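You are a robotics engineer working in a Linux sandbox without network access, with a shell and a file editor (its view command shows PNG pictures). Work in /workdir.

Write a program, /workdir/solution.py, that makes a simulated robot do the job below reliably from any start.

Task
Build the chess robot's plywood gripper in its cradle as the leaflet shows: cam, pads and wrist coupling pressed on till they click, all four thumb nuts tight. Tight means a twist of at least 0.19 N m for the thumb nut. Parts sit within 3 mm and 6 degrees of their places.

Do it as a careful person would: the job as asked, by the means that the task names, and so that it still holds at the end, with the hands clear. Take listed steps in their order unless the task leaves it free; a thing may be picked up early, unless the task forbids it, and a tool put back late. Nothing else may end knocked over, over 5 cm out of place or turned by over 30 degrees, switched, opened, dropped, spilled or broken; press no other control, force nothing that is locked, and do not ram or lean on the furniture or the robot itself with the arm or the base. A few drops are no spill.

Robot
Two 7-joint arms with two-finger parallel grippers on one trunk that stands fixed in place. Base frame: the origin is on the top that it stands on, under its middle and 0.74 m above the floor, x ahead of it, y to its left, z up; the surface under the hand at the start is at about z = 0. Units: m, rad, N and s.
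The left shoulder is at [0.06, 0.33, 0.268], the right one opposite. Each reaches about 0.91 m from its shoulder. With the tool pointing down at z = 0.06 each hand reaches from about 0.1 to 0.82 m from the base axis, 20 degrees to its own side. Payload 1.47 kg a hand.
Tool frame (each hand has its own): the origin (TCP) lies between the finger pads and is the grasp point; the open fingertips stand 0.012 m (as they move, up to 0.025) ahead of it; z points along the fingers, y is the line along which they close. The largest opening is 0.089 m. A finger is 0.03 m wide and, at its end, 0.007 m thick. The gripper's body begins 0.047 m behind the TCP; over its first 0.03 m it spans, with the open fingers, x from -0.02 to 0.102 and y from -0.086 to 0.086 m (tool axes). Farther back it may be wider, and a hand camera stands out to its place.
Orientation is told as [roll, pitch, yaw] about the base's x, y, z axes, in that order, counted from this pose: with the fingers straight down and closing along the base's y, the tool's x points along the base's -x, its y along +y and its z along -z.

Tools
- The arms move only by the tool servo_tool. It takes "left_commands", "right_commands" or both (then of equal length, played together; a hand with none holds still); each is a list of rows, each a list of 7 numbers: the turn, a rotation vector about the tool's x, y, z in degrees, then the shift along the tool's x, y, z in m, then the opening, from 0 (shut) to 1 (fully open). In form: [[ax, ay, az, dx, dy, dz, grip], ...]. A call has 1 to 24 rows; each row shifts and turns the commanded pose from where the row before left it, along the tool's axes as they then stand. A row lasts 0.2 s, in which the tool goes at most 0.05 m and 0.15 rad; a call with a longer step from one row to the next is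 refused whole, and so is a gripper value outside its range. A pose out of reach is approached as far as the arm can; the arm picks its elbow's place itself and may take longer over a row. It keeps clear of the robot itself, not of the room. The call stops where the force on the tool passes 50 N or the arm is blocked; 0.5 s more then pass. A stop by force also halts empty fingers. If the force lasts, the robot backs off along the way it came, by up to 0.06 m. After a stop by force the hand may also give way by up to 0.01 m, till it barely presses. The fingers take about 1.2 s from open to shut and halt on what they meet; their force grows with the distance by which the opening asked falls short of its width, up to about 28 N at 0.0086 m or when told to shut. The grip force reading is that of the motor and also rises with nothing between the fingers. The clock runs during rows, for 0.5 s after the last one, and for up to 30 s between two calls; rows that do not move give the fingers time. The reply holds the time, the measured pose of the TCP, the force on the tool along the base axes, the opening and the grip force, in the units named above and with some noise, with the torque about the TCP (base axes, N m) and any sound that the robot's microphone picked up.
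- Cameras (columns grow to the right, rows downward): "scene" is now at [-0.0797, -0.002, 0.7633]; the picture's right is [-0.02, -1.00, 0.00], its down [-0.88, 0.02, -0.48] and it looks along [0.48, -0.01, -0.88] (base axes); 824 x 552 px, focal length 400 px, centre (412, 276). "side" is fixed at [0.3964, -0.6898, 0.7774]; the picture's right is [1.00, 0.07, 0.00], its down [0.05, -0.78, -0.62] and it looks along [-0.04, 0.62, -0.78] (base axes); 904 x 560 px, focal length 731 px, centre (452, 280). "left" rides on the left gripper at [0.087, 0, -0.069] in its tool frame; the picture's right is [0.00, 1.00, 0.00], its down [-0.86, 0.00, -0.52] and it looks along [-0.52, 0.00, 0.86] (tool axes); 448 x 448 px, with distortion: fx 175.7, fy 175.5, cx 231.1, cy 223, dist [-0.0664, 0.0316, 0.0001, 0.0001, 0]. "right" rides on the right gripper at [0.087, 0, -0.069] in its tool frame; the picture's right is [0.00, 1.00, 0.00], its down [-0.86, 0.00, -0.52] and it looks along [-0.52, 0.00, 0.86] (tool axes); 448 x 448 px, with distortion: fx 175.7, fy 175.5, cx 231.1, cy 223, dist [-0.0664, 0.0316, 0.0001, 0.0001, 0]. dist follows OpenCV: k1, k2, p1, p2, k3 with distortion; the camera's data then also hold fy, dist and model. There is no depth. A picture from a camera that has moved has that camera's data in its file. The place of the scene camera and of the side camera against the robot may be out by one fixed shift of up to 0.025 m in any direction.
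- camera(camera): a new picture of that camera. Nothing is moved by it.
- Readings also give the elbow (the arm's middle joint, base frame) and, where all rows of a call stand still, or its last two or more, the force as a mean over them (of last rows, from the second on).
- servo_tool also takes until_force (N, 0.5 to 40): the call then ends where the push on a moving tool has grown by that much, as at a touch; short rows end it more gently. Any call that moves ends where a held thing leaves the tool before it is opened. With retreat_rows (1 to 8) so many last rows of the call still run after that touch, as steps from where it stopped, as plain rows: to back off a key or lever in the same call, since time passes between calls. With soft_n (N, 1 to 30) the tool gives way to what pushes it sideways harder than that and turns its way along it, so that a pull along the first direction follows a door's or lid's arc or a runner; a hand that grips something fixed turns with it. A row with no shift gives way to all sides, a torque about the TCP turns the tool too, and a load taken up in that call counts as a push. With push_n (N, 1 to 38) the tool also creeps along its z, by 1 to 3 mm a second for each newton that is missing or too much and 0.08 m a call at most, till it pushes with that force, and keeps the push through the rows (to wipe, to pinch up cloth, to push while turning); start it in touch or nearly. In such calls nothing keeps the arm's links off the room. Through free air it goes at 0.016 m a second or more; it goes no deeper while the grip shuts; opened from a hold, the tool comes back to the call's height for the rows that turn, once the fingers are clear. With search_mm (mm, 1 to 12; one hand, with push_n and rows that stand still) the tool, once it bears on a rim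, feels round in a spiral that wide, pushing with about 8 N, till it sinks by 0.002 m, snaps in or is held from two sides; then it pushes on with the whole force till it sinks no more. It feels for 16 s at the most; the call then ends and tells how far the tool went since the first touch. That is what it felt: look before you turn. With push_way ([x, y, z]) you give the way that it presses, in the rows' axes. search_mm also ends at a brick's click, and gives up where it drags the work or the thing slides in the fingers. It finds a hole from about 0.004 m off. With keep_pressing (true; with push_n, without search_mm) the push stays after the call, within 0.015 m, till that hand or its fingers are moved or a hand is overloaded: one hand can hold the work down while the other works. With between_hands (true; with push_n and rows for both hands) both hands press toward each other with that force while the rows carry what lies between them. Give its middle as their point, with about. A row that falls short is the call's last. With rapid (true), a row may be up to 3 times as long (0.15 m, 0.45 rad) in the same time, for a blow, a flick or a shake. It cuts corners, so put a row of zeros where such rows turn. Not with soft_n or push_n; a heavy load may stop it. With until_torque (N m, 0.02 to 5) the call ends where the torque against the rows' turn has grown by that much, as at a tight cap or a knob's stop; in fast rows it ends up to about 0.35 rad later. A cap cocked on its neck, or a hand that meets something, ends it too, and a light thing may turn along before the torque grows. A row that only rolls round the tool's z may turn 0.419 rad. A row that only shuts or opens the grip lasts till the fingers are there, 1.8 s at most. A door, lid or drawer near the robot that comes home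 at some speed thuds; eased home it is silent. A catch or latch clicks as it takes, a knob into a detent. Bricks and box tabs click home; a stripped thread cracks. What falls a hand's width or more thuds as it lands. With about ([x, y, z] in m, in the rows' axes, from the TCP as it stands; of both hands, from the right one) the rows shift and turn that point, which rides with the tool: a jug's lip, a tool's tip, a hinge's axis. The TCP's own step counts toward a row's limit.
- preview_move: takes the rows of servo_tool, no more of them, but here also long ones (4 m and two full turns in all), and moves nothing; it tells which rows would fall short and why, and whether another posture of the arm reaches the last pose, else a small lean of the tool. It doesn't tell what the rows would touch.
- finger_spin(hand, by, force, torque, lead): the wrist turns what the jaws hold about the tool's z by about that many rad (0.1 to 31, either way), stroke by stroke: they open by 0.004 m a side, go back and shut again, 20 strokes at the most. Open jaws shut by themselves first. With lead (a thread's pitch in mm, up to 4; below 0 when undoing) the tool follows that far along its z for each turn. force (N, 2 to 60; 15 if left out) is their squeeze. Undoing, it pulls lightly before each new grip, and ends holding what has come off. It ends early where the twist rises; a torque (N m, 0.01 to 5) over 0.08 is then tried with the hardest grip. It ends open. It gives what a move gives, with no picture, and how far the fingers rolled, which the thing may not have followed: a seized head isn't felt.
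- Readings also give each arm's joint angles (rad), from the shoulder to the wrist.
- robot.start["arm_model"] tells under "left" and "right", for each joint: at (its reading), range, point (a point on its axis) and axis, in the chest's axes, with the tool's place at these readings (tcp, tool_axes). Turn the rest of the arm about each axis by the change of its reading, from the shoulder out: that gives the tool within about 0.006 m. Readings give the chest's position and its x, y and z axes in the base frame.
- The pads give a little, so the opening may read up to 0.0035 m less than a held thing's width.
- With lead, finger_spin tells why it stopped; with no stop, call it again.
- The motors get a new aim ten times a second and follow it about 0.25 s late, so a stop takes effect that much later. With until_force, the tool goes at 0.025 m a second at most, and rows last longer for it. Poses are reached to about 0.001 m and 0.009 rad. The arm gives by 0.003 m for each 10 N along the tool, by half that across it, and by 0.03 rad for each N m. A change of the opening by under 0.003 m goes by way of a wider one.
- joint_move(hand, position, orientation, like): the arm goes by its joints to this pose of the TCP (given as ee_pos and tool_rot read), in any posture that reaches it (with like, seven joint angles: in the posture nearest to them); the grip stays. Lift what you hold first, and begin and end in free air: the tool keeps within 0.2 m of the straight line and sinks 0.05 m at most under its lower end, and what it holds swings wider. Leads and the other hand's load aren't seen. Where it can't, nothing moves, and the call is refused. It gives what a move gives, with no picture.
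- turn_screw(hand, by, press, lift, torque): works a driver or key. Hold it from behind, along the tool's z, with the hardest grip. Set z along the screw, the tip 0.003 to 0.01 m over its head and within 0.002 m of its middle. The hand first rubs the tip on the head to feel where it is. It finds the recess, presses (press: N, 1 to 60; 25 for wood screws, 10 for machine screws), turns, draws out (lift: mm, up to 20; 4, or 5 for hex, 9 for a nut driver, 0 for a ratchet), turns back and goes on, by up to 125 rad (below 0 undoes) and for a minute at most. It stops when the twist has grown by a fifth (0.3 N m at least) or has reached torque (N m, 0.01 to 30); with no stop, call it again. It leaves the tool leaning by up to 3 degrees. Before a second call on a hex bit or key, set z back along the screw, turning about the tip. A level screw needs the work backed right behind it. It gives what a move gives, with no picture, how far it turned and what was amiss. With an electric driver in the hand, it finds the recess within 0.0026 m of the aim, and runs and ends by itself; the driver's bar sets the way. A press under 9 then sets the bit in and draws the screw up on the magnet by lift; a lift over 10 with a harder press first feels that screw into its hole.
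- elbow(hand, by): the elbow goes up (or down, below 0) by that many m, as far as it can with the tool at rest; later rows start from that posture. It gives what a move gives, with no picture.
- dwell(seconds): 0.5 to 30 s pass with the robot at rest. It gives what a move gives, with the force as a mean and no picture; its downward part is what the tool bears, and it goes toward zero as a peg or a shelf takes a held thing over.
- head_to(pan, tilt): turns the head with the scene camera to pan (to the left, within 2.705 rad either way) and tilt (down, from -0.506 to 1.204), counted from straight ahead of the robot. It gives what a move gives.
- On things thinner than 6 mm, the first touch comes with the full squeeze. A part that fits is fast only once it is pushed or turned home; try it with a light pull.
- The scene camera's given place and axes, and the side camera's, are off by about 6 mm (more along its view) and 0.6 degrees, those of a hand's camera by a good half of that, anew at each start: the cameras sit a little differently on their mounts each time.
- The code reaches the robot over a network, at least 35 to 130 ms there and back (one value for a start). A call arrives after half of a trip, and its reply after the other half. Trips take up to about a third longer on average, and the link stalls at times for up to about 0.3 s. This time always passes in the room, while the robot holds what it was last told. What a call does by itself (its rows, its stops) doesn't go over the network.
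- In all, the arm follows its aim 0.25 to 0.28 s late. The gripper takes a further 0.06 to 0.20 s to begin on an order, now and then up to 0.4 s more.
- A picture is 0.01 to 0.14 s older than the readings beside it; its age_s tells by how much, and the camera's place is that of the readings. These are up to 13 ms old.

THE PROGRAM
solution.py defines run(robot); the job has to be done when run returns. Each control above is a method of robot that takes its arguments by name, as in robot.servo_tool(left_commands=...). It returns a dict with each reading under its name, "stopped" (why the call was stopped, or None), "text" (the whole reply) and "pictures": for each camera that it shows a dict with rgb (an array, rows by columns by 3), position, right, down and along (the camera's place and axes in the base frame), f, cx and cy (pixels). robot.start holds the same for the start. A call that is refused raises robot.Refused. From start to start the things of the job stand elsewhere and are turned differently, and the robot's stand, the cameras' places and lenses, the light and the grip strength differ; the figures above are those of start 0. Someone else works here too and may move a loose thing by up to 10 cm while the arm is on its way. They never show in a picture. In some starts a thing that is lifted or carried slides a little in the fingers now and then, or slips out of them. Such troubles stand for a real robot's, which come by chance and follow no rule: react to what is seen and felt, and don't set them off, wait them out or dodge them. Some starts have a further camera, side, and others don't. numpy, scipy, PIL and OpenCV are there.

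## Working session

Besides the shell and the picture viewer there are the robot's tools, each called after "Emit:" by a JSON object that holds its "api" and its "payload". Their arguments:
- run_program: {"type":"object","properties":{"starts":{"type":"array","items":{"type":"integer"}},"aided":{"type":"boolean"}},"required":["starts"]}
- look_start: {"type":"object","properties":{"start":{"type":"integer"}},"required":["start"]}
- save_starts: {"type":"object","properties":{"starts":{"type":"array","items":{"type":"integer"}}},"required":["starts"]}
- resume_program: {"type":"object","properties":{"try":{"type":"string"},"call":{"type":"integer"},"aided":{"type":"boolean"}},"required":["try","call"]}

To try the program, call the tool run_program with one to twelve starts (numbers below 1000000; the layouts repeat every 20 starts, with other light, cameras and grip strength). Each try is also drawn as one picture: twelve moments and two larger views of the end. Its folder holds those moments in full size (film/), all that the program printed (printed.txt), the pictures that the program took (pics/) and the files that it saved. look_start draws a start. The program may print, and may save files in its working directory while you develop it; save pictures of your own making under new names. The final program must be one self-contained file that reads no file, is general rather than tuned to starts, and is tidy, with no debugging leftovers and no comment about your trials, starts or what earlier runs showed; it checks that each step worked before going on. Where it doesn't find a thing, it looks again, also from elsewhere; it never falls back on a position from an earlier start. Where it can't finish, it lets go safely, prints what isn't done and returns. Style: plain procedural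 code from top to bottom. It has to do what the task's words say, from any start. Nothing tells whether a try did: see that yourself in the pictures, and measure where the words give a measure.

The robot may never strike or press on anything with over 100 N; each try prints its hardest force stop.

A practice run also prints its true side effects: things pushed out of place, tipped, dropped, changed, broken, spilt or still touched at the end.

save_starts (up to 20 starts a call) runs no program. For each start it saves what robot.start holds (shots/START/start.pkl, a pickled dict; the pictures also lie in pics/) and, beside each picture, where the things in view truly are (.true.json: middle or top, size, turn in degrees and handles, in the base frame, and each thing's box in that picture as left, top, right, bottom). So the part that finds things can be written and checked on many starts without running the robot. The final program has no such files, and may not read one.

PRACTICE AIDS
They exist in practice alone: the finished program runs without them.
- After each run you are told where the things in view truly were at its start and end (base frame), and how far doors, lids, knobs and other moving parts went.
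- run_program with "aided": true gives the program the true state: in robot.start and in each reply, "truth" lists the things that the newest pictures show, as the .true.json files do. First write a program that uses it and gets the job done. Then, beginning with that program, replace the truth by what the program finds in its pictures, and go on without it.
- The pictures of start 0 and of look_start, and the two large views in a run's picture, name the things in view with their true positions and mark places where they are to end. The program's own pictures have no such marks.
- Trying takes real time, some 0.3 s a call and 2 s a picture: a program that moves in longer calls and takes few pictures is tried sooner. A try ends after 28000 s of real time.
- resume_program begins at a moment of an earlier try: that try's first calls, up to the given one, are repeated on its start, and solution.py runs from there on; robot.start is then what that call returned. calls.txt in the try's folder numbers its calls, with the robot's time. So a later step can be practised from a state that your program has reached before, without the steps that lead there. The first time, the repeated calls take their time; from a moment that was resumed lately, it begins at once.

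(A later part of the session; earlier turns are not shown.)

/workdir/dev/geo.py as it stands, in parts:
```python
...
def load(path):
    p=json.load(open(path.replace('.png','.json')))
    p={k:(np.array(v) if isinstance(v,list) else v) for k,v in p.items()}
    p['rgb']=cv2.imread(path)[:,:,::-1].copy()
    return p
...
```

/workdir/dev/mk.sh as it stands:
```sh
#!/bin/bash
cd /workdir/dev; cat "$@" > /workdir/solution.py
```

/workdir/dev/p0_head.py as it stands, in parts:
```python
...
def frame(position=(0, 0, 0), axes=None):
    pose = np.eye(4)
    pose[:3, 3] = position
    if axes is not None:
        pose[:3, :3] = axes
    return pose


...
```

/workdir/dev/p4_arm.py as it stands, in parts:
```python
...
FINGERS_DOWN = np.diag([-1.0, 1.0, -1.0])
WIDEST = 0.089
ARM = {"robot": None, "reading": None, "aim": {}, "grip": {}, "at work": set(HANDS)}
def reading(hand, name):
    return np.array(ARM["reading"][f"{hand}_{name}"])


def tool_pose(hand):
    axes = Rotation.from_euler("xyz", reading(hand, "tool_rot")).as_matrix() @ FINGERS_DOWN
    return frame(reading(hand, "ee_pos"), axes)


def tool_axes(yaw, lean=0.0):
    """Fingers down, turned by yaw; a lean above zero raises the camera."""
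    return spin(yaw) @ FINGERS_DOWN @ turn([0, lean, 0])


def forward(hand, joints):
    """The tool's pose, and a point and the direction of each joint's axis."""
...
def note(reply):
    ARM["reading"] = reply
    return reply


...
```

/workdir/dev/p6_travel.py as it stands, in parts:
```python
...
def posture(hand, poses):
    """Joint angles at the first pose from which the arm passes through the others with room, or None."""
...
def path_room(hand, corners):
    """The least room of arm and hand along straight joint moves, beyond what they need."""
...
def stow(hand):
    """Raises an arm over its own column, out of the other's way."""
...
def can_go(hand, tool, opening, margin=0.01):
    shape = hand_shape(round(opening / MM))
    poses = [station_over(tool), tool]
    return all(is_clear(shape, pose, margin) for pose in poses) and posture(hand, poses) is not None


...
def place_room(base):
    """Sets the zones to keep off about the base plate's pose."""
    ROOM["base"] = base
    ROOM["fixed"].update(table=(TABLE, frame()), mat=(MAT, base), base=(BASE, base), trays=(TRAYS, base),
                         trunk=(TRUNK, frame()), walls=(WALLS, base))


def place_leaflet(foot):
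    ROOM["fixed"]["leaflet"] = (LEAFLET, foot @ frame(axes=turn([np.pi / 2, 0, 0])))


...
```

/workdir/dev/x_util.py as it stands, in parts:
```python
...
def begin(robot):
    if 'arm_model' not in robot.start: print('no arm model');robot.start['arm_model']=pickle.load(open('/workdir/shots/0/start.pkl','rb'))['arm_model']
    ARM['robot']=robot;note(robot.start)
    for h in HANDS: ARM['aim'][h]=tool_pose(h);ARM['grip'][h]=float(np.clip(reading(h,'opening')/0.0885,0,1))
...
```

Emit:
{"api": "run_program", "payload": {"starts": [30,31,32,33,34,35,36,37,39], "aided": true}}

```text
start 30: the program ran to its end; ended at 157 s after 130 calls; force stops 0; side effects: none; picture: runs/025_start30/film.png
truly, at the start (base frame, m): servo motor middle [0.172, 0.007, 0.017], turned -178.0 degrees; pivot bush middle [0.315, 0.119, 0.033], turned 96.0 degrees; plywood finger middle [0.238, 0.293, 0.026], turned -51.0 degrees; collar middle [0.34, 0.288, 0.019], turned -19.0 degrees; pivot bush middle [0.191, 0.145, 0.009], turned -94.0 degrees; plywood finger middle [0.253, -0.01, 0.026], turned 160.0 degrees; collar middle [0.445, 0.39, 0.005], turned 20.0 degrees; spacer middle [0.29, -0.234, 0.039], turned -30.0 degrees; spacer middle [0.209, -0.255, 0.025], turned -179.0 degrees; spacer middle [0.398, -0.102, 0.039], turned 91.0 degrees; spacer middle [0.196, -0.208, 0.006], turned 97.0 degrees; cover plate middle [0.432, -0.205, 0.026], turned -166.0 degrees; oval cam middle [0.357, 0.408, 0.006], turned -53.0 degrees; grip pad middle [0.21, 0.115, 0.007], turned -35.0 degrees; grip pad middle [0.5, 0.339, 0.021], turned 158.0 degrees; thumb nut middle [0.203, -0.167, 0.007], turned -153.0 degrees
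truly, at the end (base frame, m): servo motor middle [0.172, 0.007, 0.017], turned -178.0 degrees; pivot bush middle [0.315, 0.119, 0.033], turned 96.0 degrees; plywood finger middle [0.238, 0.293, 0.026], turned -51.0 degrees; collar middle [0.34, 0.288, 0.019], turned -19.0 degrees; pivot bush middle [0.191, 0.145, 0.009], turned -94.0 degrees; plywood finger middle [0.253, -0.01, 0.026], turned 160.0 degrees; collar middle [0.445, 0.39, 0.005], turned 20.0 degrees; spacer middle [0.29, -0.234, 0.039], turned -30.0 degrees; spacer middle [0.209, -0.255, 0.025], turned -179.0 degrees; spacer middle [0.398, -0.102, 0.039], turned 91.0 degrees; spacer middle [0.196, -0.208, 0.006], turned 97.0 degrees; cover plate middle [0.432, -0.205, 0.026], turned -166.0 degrees; oval cam middle [0.357, 0.408, 0.006], turned -53.0 degrees; grip pad middle [0.21, 0.115, 0.007], turned -35.0 degrees; grip pad middle [0.5, 0.339, 0.021], turned 158.0 degrees; thumb nut middle [0.203, -0.167, 0.007], turned -153.0 degrees
right 4 11 [419.  -29.6  14.    0.    0.   -0.1] [421.8 -24.1  14.    0.   -0.   -0.1] 0.74 2.5
left 4 11 [419.  -29.6  14.    0.    0.   -0.1] [422.3 -24.2  14.    0.   -0.   -0. ] 0.65 4.7

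start 31: the program ran to its end; ended at 149 s after 130 calls; force stops 0; side effects: none; picture: runs/025_start31/film.png
truly, at the start (base frame, m): servo motor middle [0.203, 0.008, 0.017], turned 163.0 degrees; pivot bush middle [0.389, 0.351, 0.033], turned -64.0 degrees; plywood finger middle [0.386, 0.173, 0.026], turned -90.0 degrees; collar middle [0.446, 0.238, 0.019], turned -128.0 degrees; pivot bush middle [0.343, 0.291, 0.033], turned -11.0 degrees; plywood finger middle [0.386, 0.1, 0.026], turned -90.0 degrees; collar middle [0.179, 0.066, 0.005], turned 78.0 degrees; spacer middle [0.326, -0.068, 0.039], turned 119.0 degrees; spacer middle [0.228, -0.255, 0.039], turned 36.0 degrees; spacer middle [0.224, -0.181, 0.039], turned -89.0 degrees; spacer middle [0.208, -0.212, 0.025], turned 162.0 degrees; cover plate middle [0.457, -0.237, 0.026], turned -87.0 degrees; oval cam middle [0.512, 0.027, 0.02], turned 2.0 degrees; grip pad middle [0.461, 0.395, 0.007], turned 60.0 degrees; grip pad middle [0.264, -0.013, 0.021], turned -50.0 degrees; thumb nut middle [0.453, -0.38, 0.021], turned 67.0 degrees
truly, at the end (base frame, m): servo motor middle [0.203, 0.008, 0.017], turned 163.0 degrees; pivot bush middle [0.389, 0.351, 0.033], turned -64.0 degrees; plywood finger middle [0.386, 0.173, 0.026], turned -90.0 degrees; collar middle [0.446, 0.238, 0.019], turned -128.0 degrees; pivot bush middle [0.343, 0.291, 0.033], turned -11.0 degrees; plywood finger middle [0.386, 0.1, 0.026], turned -90.0 degrees; collar middle [0.179, 0.066, 0.005], turned 78.0 degrees; spacer middle [0.326, -0.068, 0.039], turned 119.0 degrees; spacer middle [0.228, -0.255, 0.039], turned 36.0 degrees; spacer middle [0.224, -0.181, 0.039], turned -89.0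 degrees; spacer middle [0.208, -0.212, 0.025], turned 162.0 degrees; cover plate middle [0.457, -0.237, 0.026], turned -87.0 degrees; oval cam middle [0.512, 0.027, 0.02], turned 2.0 degrees; grip pad middle [0.461, 0.395, 0.007], turned 60.0 degrees; grip pad middle [0.264, -0.013, 0.021], turned -50.0 degrees; thumb nut middle [0.453, -0.38, 0.021], turned 67.0 degrees
right 4 11 [415.5 -22.1  14.    0.    0.    0. ] [420.7 -23.6  14.   -0.   -0.    0. ] 0.71 2.5
left 4 11 [415.5 -22.1  14.    0.    0.    0. ] [420.2 -23.4  14.   -0.   -0.    0. ] 0.64 4.8

start 32: the program ran to its end; ended at 156 s after 130 calls; force stops 0; side effects: none; picture: runs/025_start32/film.png
truly, at the start (base frame, m): servo motor middle [0.274, -0.002, 0.031], turned -137.0 degrees; pivot bush middle [0.355, 0.301, 0.033], turned 32.0 degrees; plywood finger middle [0.559, 0.295, 0.02], turned 141.0 degrees; collar middle [0.328, 0.046, 0.019], turned -31.0 degrees; pivot bush middle [0.502, 0.113, 0.033], turned -13.0 degrees; plywood finger middle [0.181, -0.103, 0.012], turned -7.0 degrees; collar middle [0.329, -0.025, 0.019], turned 75.0 degrees; spacer middle [0.209, 0.131, 0.025], turned -135.0 degrees; spacer middle [0.292, -0.119, 0.039], turned -4.0 degrees; spacer middle [0.298, -0.166, 0.039], turned -1.0 degrees; spacer middle [0.31, -0.358, 0.039], turned -32.0 degrees; cover plate middle [0.439, -0.199, 0.026], turned -90.0 degrees; oval cam middle [0.2, 0.22, 0.006], turned 163.0 degrees; grip pad middle [0.164, 0.061, 0.007], turned -17.0 degrees; grip pad middle [0.456, 0.314, 0.021], turned -11.0 degrees; thumb nut middle [0.179, -0.356, 0.007], turned -135.0 degrees
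truly, at the end (base frame, m): servo motor middle [0.274, -0.002, 0.031], turned -137.0 degrees; pivot bush middle [0.355, 0.301, 0.033], turned 32.0 degrees; plywood finger middle [0.559, 0.295, 0.02], turned 141.0 degrees; collar middle [0.328, 0.046, 0.019], turned -31.0 degrees; pivot bush middle [0.502, 0.113, 0.033], turned -13.0 degrees; plywood finger middle [0.181, -0.103, 0.012], turned -7.0 degrees; collar middle [0.329, -0.025, 0.019], turned 75.0 degrees; spacer middle [0.209, 0.131, 0.025], turned -135.0 degrees; spacer middle [0.292, -0.119, 0.039], turned -4.0 degrees; spacer middle [0.298, -0.166, 0.039], turned -1.0 degrees; spacer middle [0.31, -0.358, 0.039], turned -32.0 degrees; cover plate middle [0.439, -0.199, 0.026], turned -90.0 degrees; oval cam middle [0.2, 0.22, 0.006], turned 163.0 degrees; grip pad middle [0.164, 0.061, 0.007], turned -17.0 degrees; grip pad middle [0.456, 0.314, 0.021], turned -11.0 degrees; thumb nut middle [0.179, -0.356, 0.007], turned -135.0 degrees
right 4 11 [419.6 -23.5  14.    0.    0.    0.1] [421.4 -23.5  14.    0.   -0.   -0. ] 0.77 2.4
left 4 11 [419.6 -23.5  14.    0.    0.    0.1] [421.8 -23.2  14.    0.   -0.    0.1] 0.76 4.4

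start 33: the program ran to its end; ended at 160 s after 131 calls; force stops 0; side effects: none; picture: runs/025_start33/film.png
truly, at the start (base frame, m): servo motor middle [0.495, 0.339, 0.031], turned 34.0 degrees; pivot bush middle [0.3, 0.306, 0.033], turned -61.0 degrees; plywood finger middle [0.203, -0.001, 0.018], turned -172.0 degrees; collar middle [0.501, 0.153, 0.019], turned 101.0 degrees; pivot bush middle [0.305, 0.163, 0.033], turned -175.0 degrees; plywood finger middle [0.404, 0.126, 0.026], turned 149.0 degrees; collar middle [0.272, 0.393, 0.005], turned -118.0 degrees; spacer middle [0.212, -0.169, 0.025], turned 171.0 degrees; spacer middle [0.206, -0.333, 0.025], turned -135.0 degrees; spacer middle [0.355, -0.205, 0.039], turned -164.0 degrees; spacer middle [0.548, -0.3, 0.025], turned 52.0 degrees; cover plate middle [0.439, -0.199, 0.026], turned -90.0 degrees; oval cam middle [0.242, 0.214, 0.02], turned 73.0 degrees; grip pad middle [0.309, -0.104, 0.021], turned -41.0 degrees; grip pad middle [0.447, 0.355, 0.021], turned -5.0 degrees; thumb nut middle [0.17, -0.258, 0.007], turned 142.0 degrees
truly, at the end (base frame, m): servo motor middle [0.495, 0.339, 0.031], turned 34.0 degrees; pivot bush middle [0.3, 0.306, 0.033], turned -61.0 degrees; plywood finger middle [0.203, -0.001, 0.018], turned -172.0 degrees; collar middle [0.501, 0.153, 0.019], turned 101.0 degrees; pivot bush middle [0.305, 0.163, 0.033], turned -175.0 degrees; plywood finger middle [0.404, 0.126, 0.026], turned 149.0 degrees; collar middle [0.272, 0.393, 0.005], turned -118.0 degrees; spacer middle [0.212, -0.169, 0.025], turned 171.0 degrees; spacer middle [0.206, -0.333, 0.025], turned -135.0 degrees; spacer middle [0.355, -0.205, 0.039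], turned -164.0 degrees; spacer middle [0.548, -0.3, 0.025], turned 52.0 degrees; cover plate middle [0.439, -0.199, 0.026], turned -90.0 degrees; oval cam middle [0.242, 0.214, 0.02], turned 73.0 degrees; grip pad middle [0.309, -0.104, 0.021], turned -41.0 degrees; grip pad middle [0.447, 0.355, 0.021], turned -5.0 degrees; thumb nut middle [0.17, -0.258, 0.007], turned 142.0 degrees
right 4 11 [420.7 -26.4  14.   -0.    0.    0.2] [421.1 -24.2  14.    0.   -0.   -0.1] 0.77 2.7
left 4 11 [420.7 -26.4  14.   -0.    0.    0.2] [421.3 -24.7  14.    0.   -0.    0. ] 0.73 4.8

start 34: the program ran to its end; ended at 161 s after 130 calls; force stops 0; side effects: none; picture: runs/025_start34/film.png
truly, at the start (base frame, m): servo motor middle [0.463, 0.1, 0.031], turned 173.0 degrees; pivot bush middle [0.195, 0.393, 0.033], turned -134.0 degrees; plywood finger middle [0.343, 0.413, 0.025], turned 175.0 degrees; collar middle [0.158, 0.216, 0.009], turned -64.0 degrees; pivot bush middle [0.278, 0.272, 0.033], turned 15.0 degrees; plywood finger middle [0.409, 0.219, 0.026], turned 171.0 degrees; collar middle [0.414, 0.396, 0.019], turned -102.0 degrees; spacer middle [0.252, -0.066, 0.039], turned 2.0 degrees; spacer middle [0.327, -0.265, 0.039], turned -74.0 degrees; spacer middle [0.431, -0.365, 0.025], turned -65.0 degrees; spacer middle [0.185, -0.034, 0.039], turned 107.0 degrees; cover plate middle [0.389, -0.149, 0.026], turned -90.0 degrees; oval cam middle [0.217, 0.145, 0.02], turned 163.0 degrees; grip pad middle [0.177, 0.258, 0.021], turned -90.0 degrees; grip pad middle [0.136, 0.168, 0.007], turned -23.0 degrees; thumb nut middle [0.194, 0.022, 0.021], turned 1.0 degrees
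truly, at the end (base frame, m): servo motor middle [0.463, 0.1, 0.031], turned 173.0 degrees; pivot bush middle [0.195, 0.393, 0.033], turned -134.0 degrees; plywood finger middle [0.343, 0.413, 0.025], turned 175.0 degrees; collar middle [0.158, 0.216, 0.009], turned -64.0 degrees; pivot bush middle [0.278, 0.272, 0.033], turned 15.0 degrees; plywood finger middle [0.409, 0.219, 0.026], turned 171.0 degrees; collar middle [0.414, 0.396, 0.019], turned -102.0 degrees; spacer middle [0.252, -0.066, 0.039], turned 2.0 degrees; spacer middle [0.327, -0.265, 0.039], turned -74.0 degrees; spacer middle [0.431, -0.365, 0.025], turned -65.0 degrees; spacer middle [0.185, -0.034, 0.039], turned 107.0 degrees; cover plate middle [0.389, -0.149, 0.026], turned -90.0 degrees; oval cam middle [0.217, 0.145, 0.02], turned 163.0 degrees; grip pad middle [0.177, 0.258, 0.021], turned -90.0 degrees; grip pad middle [0.136, 0.168, 0.007], turned -23.0 degrees; thumb nut middle [0.194, 0.022, 0.021], turned 1.0 degrees
right 4 11 [370.6  25.7  14.    0.   -0.    0.1] [371.   26.4  14.    0.   -0.   -0. ] 0.72 2.5
left 4 11 [370.6  25.7  14.    0.   -0.    0.1] [370.9  27.1  14.    0.   -0.    0. ] 0.75 4.6

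start 35: the program ran to its end; ended at 159 s after 130 calls; force stops 0; side effects: none; picture: runs/025_start35/film.png
truly, at the start (base frame, m): servo motor middle [0.558, 0.372, 0.017], turned 49.0 degrees; pivot bush middle [0.503, 0.174, 0.033], turned 159.0 degrees; plywood finger middle [0.272, 0.071, 0.026], turned -166.0 degrees; collar middle [0.505, 0.256, 0.019], turned -119.0 degrees; pivot bush middle [0.393, 0.499, 0.019], turned -170.0 degrees; plywood finger middle [0.416, 0.339, 0.026], turned -111.0 degrees; collar middle [0.293, 0.441, 0.019], turned -100.0 degrees; spacer middle [0.207, -0.083, 0.025], turned 124.0 degrees; spacer middle [0.366, 0.185, 0.039], turned -145.0 degrees; spacer middle [0.51, -0.282, 0.039], turned -91.0 degrees; spacer middle [0.169, -0.104, 0.025], turned -176.0 degrees; cover plate middle [0.443, -0.151, 0.026], turned -103.0 degrees; oval cam middle [0.257, 0.319, 0.02], turned -77.0 degrees; grip pad middle [0.208, 0.035, 0.007], turned 105.0 degrees; grip pad middle [0.197, 0.328, 0.007], turned -118.0 degrees; thumb nut middle [0.323, -0.27, 0.021], turned -33.0 degrees
truly, at the end (base frame, m): servo motor middle [0.558, 0.372, 0.017], turned 49.0 degrees; pivot bush middle [0.503, 0.174, 0.033], turned 159.0 degrees; plywood finger middle [0.272, 0.071, 0.026], turned -166.0 degrees; collar middle [0.505, 0.256, 0.019], turned -119.0 degrees; pivot bush middle [0.393, 0.499, 0.019], turned -170.0 degrees; plywood finger middle [0.416, 0.339, 0.026], turned -111.0 degrees; collar middle [0.293, 0.441, 0.019], turned -100.0 degrees; spacer middle [0.207, -0.083, 0.025], turned 124.0 degrees; spacer middle [0.366, 0.185, 0.039], turned -145.0 degrees; spacer middle [0.51, -0.282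, 0.039], turned -91.0 degrees; spacer middle [0.169, -0.104, 0.025], turned -176.0 degrees; cover plate middle [0.443, -0.151, 0.026], turned -103.0 degrees; oval cam middle [0.257, 0.319, 0.02], turned -77.0 degrees; grip pad middle [0.208, 0.035, 0.007], turned 105.0 degrees; grip pad middle [0.197, 0.328, 0.007], turned -118.0 degrees; thumb nut middle [0.323, -0.27, 0.021], turned -33.0 degrees
REFUSED left [ 0.5458 -0.5139  0.      2.228  -0.0001  1.4275  0.    ] it found no way there; nothing moved
REFUSED left [ 0.5458 -0.5139  0.      2.228  -0.0001  1.4275  1.3175] it found no way there; nothing moved
right 4 11 [418.6  77.5  14.    0.    0.   -0.1] [421.   76.6  14.    0.   -0.   -0.1] 0.67 2.5
left 4 11 [418.6  77.5  14.    0.    0.   -0.1] [420.5  77.1  14.    0.   -0.    0.1] 0.66 4.6

start 36: the program crashed; ended at 86 s after 68 calls; force stops 0; side effects: none; picture: runs/025_start36/film.png
truly, at the start (base frame, m): servo motor middle [0.552, 0.32, 0.01], turned 84.0 degrees; pivot bush middle [0.349, 0.319, 0.019], turned 172.0 degrees; plywood finger middle [0.188, 0.227, 0.021], turned -129.0 degrees; collar middle [0.542, 0.237, 0.005], turned -112.0 degrees; pivot bush middle [0.374, 0.039, 0.033], turned 171.0 degrees; plywood finger middle [0.395, 0.106, 0.026], turned -107.0 degrees; collar middle [0.505, 0.074, 0.019], turned -51.0 degrees; spacer middle [0.254, -0.007, 0.039], turned -138.0 degrees; spacer middle [0.194, -0.223, 0.025], turned 82.0 degrees; spacer middle [0.342, -0.452, 0.039], turned -27.0 degrees; spacer middle [0.223, -0.177, 0.039], turned -104.0 degrees; cover plate middle [0.439, -0.249, 0.026], turned -90.0 degrees; oval cam middle [0.225, 0.128, 0.02], turned 109.0 degrees; grip pad middle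 [0.418, 0.026, 0.021], turned 63.0 degrees; grip pad middle [0.456, 0.016, 0.021], turned -27.0 degrees; thumb nut middle [0.171, -0.021, 0.007], turned -90.0 degrees
truly, at the end (base frame, m): servo motor middle [0.552, 0.32, 0.01], turned 84.0 degrees; pivot bush middle [0.349, 0.319, 0.019], turned 172.0 degrees; plywood finger middle [0.188, 0.227, 0.021], turned -129.0 degrees; collar middle [0.542, 0.237, 0.005], turned -112.0 degrees; pivot bush middle [0.374, 0.039, 0.033], turned 171.0 degrees; plywood finger middle [0.395, 0.106, 0.026], turned -107.0 degrees; collar middle [0.505, 0.074, 0.019], turned -51.0 degrees; spacer middle [0.254, -0.007, 0.039], turned -138.0 degrees; spacer middle [0.194, -0.223, 0.025], turned 82.0 degrees; spacer middle [0.342, -0.452, 0.039], turned -27.0 degrees; spacer middle [0.223, -0.177, 0.039], turned -104.0 degrees; cover plate middle [0.439, -0.249, 0.026], turned -90.0 degrees; oval cam middle [0.225, 0.128, 0.02], turned 109.0 degrees; grip pad middle [0.418, 0.026, 0.021], turned 63.0 degrees; grip pad middle [0.456, 0.016, 0.021], turned -27.0 degrees; thumb nut middle [0.171, -0.021, 0.007], turned -90.0 degrees
LIKE MISSED left [-0.3 -0.9  0.   1.4  0.   1.5  0. ] [ 0.225 -0.88   0.077  1.377 -0.485  1.595  0.307]
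right 4 11 [417.6 -77.3  14.   -0.    0.   -0.1] [420.8 -74.4  14.   -0.   -0.   -0. ] 0.76 2.4
Traceback (most recent call last):
  File "solution.py", line 846, in run
    C=calibration_views(hand);S=survey_views(hand)
  File "solution.py", line 798, in calibration_views
    return views_from(hand, [viewpoint(target, 0.22, np.radians(SIDE[hand] * yaw), np.radians(lean), row)
  File "solution.py", line 770, in views_from
    go_to(hand, nearer)
    ~~~~~^^^^^^^^^^^^^^
  File "solution.py", line 740, in go_to
    travel(hand, joints, station)
    ~~~~~~^^^^^^^^^^^^^^^^^^^^^^^
  File "solution.py", line 708, in travel
    joint_line(hand, joints, target if joints is goal else None)
    ~~~~~~~~~~^^^^^^^^^^^^^^^^^^^^^^^^^^^^^^^^^^^^^^^^^^^^^^^^^^
  File "solution.py", line 838, in joint_line
    try: _joint_line(hand,goal,target)
         ~~~~~~~~~~~^^^^^^^^^^^^^^^^^^
  File "solution.py", line 693, in joint_line
    raise Trouble(f"the {hand} arm was stopped on its way: {reply['stopped']}")
<run_path>.Trouble: the left arm was stopped on its way: stopped (left hand): the arm was blocked (forearm on something outside); the commanded pose is now the measured one

start 37: the program ran to its end; ended at 168 s after 132 calls; force stops 0; side effects: none; picture: runs/025_start37/film.png
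truly, at the start (base frame, m): servo motor middle [0.415, 0.253, 0.031], turned -78.0 degrees; pivot bush middle [0.429, 0.07, 0.033], turned -111.0 degrees; plywood finger middle [0.176, 0.081, 0.012], turned 26.0 degrees; collar middle [0.273, 0.009, 0.019], turned -105.0 degrees; pivot bush middle [0.511, 0.15, 0.033], turned 36.0 degrees; plywood finger middle [0.298, 0.37, 0.021], turned 108.0 degrees; collar middle [0.502, 0.253, 0.019], turned -69.0 degrees; spacer middle [0.349, 0.196, 0.039], turned -5.0 degrees; spacer middle [0.259, -0.313, 0.039], turned -68.0 degrees; spacer middle [0.444, -0.372, 0.039], turned -25.0 degrees; spacer middle [0.188, -0.064, 0.025], turned 65.0 degrees; cover plate middle [0.427, -0.188, 0.026], turned 77.0 degrees; oval cam middle [0.465, 0.171, 0.02], turned -171.0 degrees; grip pad middle [0.27, 0.23, 0.021], turned 47.0 degrees; grip pad middle [0.274, -0.192, 0.021], turned 118.0 degrees; thumb nut middle [0.346, 0.136, 0.021], turned 82.0 degrees
truly, at the end (base frame, m): servo motor middle [0.415, 0.253, 0.031], turned -78.0 degrees; pivot bush middle [0.429, 0.07, 0.033], turned -111.0 degrees; plywood finger middle [0.176, 0.081, 0.012], turned 26.0 degrees; collar middle [0.273, 0.009, 0.019], turned -105.0 degrees; pivot bush middle [0.511, 0.15, 0.033], turned 36.0 degrees; plywood finger middle [0.298, 0.37, 0.021], turned 108.0 degrees; collar middle [0.502, 0.253, 0.019], turned -69.0 degrees; spacer middle [0.349, 0.196, 0.039], turned -5.0 degrees; spacer middle [0.259, -0.313, 0.039], turned -68.0 degrees; spacer middle [0.444, -0.372, 0.039], turned -25.0 degrees; spacer middle [0.188, -0.064, 0.025], turned 65.0 degrees; cover plate middle [0.427, -0.188, 0.026], turned 77.0 degrees; oval cam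 middle [0.465, 0.171, 0.02], turned -171.0 degrees; grip pad middle [0.27, 0.23, 0.021], turned 47.0 degrees; grip pad middle [0.274, -0.192, 0.021], turned 118.0 degrees; thumb nut middle [0.346, 0.136, 0.021], turned 82.0 degrees
right 4 11 [419.2 -25.8  14.   -0.    0.    0.1] [421.2 -24.6  14.    0.   -0.   -0.1] 0.75 2.7
left 4 11 [419.2 -25.8  14.   -0.    0.    0.1] [421.4 -25.   14.    0.   -0.    0.1] 0.75 4.7

start 39: the program ran to its end; ended at 148 s after 128 calls; force stops 0; side effects: none; picture: runs/025_start39/film.png
truly, at the start (base frame, m): servo motor middle [0.398, 0.345, 0.031], turned 69.0 degrees; pivot bush middle [0.199, 0.176, 0.019], turned 164.0 degrees; plywood finger middle [0.544, 0.289, 0.02], turned 22.0 degrees; collar middle [0.423, 0.2, 0.019], turned 62.0 degrees; pivot bush middle [0.317, 0.368, 0.019], turned 155.0 degrees; plywood finger middle [0.375, 0.113, 0.026], turned 90.0 degrees; collar middle [0.186, 0.022, 0.005], turned 1.0 degrees; spacer middle [0.234, 0.012, 0.039], turned -90.0 degrees; spacer middle [0.251, -0.367, 0.039], turned 31.0 degrees; spacer middle [0.532, -0.368, 0.025], turned -159.0 degrees; spacer middle [0.434, -0.283, 0.039], turned 39.0 degrees; cover plate middle [0.447, -0.174, 0.026], turned 26.0 degrees; oval cam middle [0.345, 0.295, 0.02], turned -173.0 degrees; grip pad middle [0.207, 0.075, 0.007], turned 57.0 degrees; grip pad middle [0.252, 0.371, 0.007], turned 45.0 degrees; thumb nut middle [0.238, -0.176, 0.021], turned -122.0 degrees
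truly, at the end (base frame, m): servo motor middle [0.398, 0.345, 0.031], turned 69.0 degrees; pivot bush middle [0.199, 0.176, 0.019], turned 164.0 degrees; plywood finger middle [0.544, 0.289, 0.02], turned 22.0 degrees; collar middle [0.423, 0.2, 0.019], turned 62.0 degrees; pivot bush middle [0.317, 0.368, 0.019], turned 155.0 degrees; plywood finger middle [0.375, 0.113, 0.026], turned 90.0 degrees; collar middle [0.186, 0.022, 0.005], turned 1.0 degrees; spacer middle [0.234, 0.012, 0.039], turned -90.0 degrees; spacer middle [0.251, -0.367, 0.039], turned 31.0 degrees; spacer middle [0.532, -0.368, 0.025], turned -159.0 degrees; spacer middle [0.434, -0.283, 0.039], turned 39.0 degrees; cover plate middle [0.447, -0.174, 0.026], turned 26.0 degrees; oval cam middle [0.345, 0.295, 0.02], turned -173.0 degrees; grip pad middle [0.207, 0.075, 0.007], turned 57.0 degrees; grip pad middle [0.252, 0.371, 0.007], turned 45.0 degrees; thumb nut middle [0.238, -0.176, 0.021], turned -122.0 degrees
LIKE MISSED left [-0.3 -0.9  0.   1.4  0.   1.5  0. ] [ 0.771 -0.819  0.18   1.335 -0.96   1.857  0.555]
right 4 11 [415.8 -21.7  14.    0.    0.    0.1] [421.5 -23.5  14.    0.   -0.   -0.1] 0.73 2.6
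left 4 11 [415.8 -21.7  14.    0.    0.    0.1] [421.6 -23.   14.    0.   -0.    0.1] 0.74 5.0
```

```bash
cd /workdir/runs; head -12 024_start22/calls.txt | cut -c1-330; cat 025*/printed.txt | grep -i "miss\|refus"
```

```text
1 3.9 s joint_move
2 5.6 s joint_move
3 5.9 s camera
4 7.6 s joint_move
5 8.0 s camera
6 9.8 s joint_move
7 10.2 s camera
8 15.5 s joint_move
9 16.5 s servo_tool
10 16.9 s camera
11 17.7 s servo_tool
12 19.4 s joint_move
REFUSED left [ 0.5458 -0.5139  0.      2.228  -0.0001  1.4275  0.    ] it found no way there; nothing moved
REFUSED left [ 0.5458 -0.5139  0.      2.228  -0.0001  1.4275  1.3175] it found no way there; nothing moved
LIKE MISSED left [-0.3 -0.9  0.   1.4  0.   1.5  0. ] [ 0.225 -0.88   0.077  1.377 -0.485  1.595  0.307]
LIKE MISSED left [-0.3 -0.9  0.   1.4  0.   1.5  0. ] [ 0.771 -0.819  0.18   1.335 -0.96   1.857  0.555]
```

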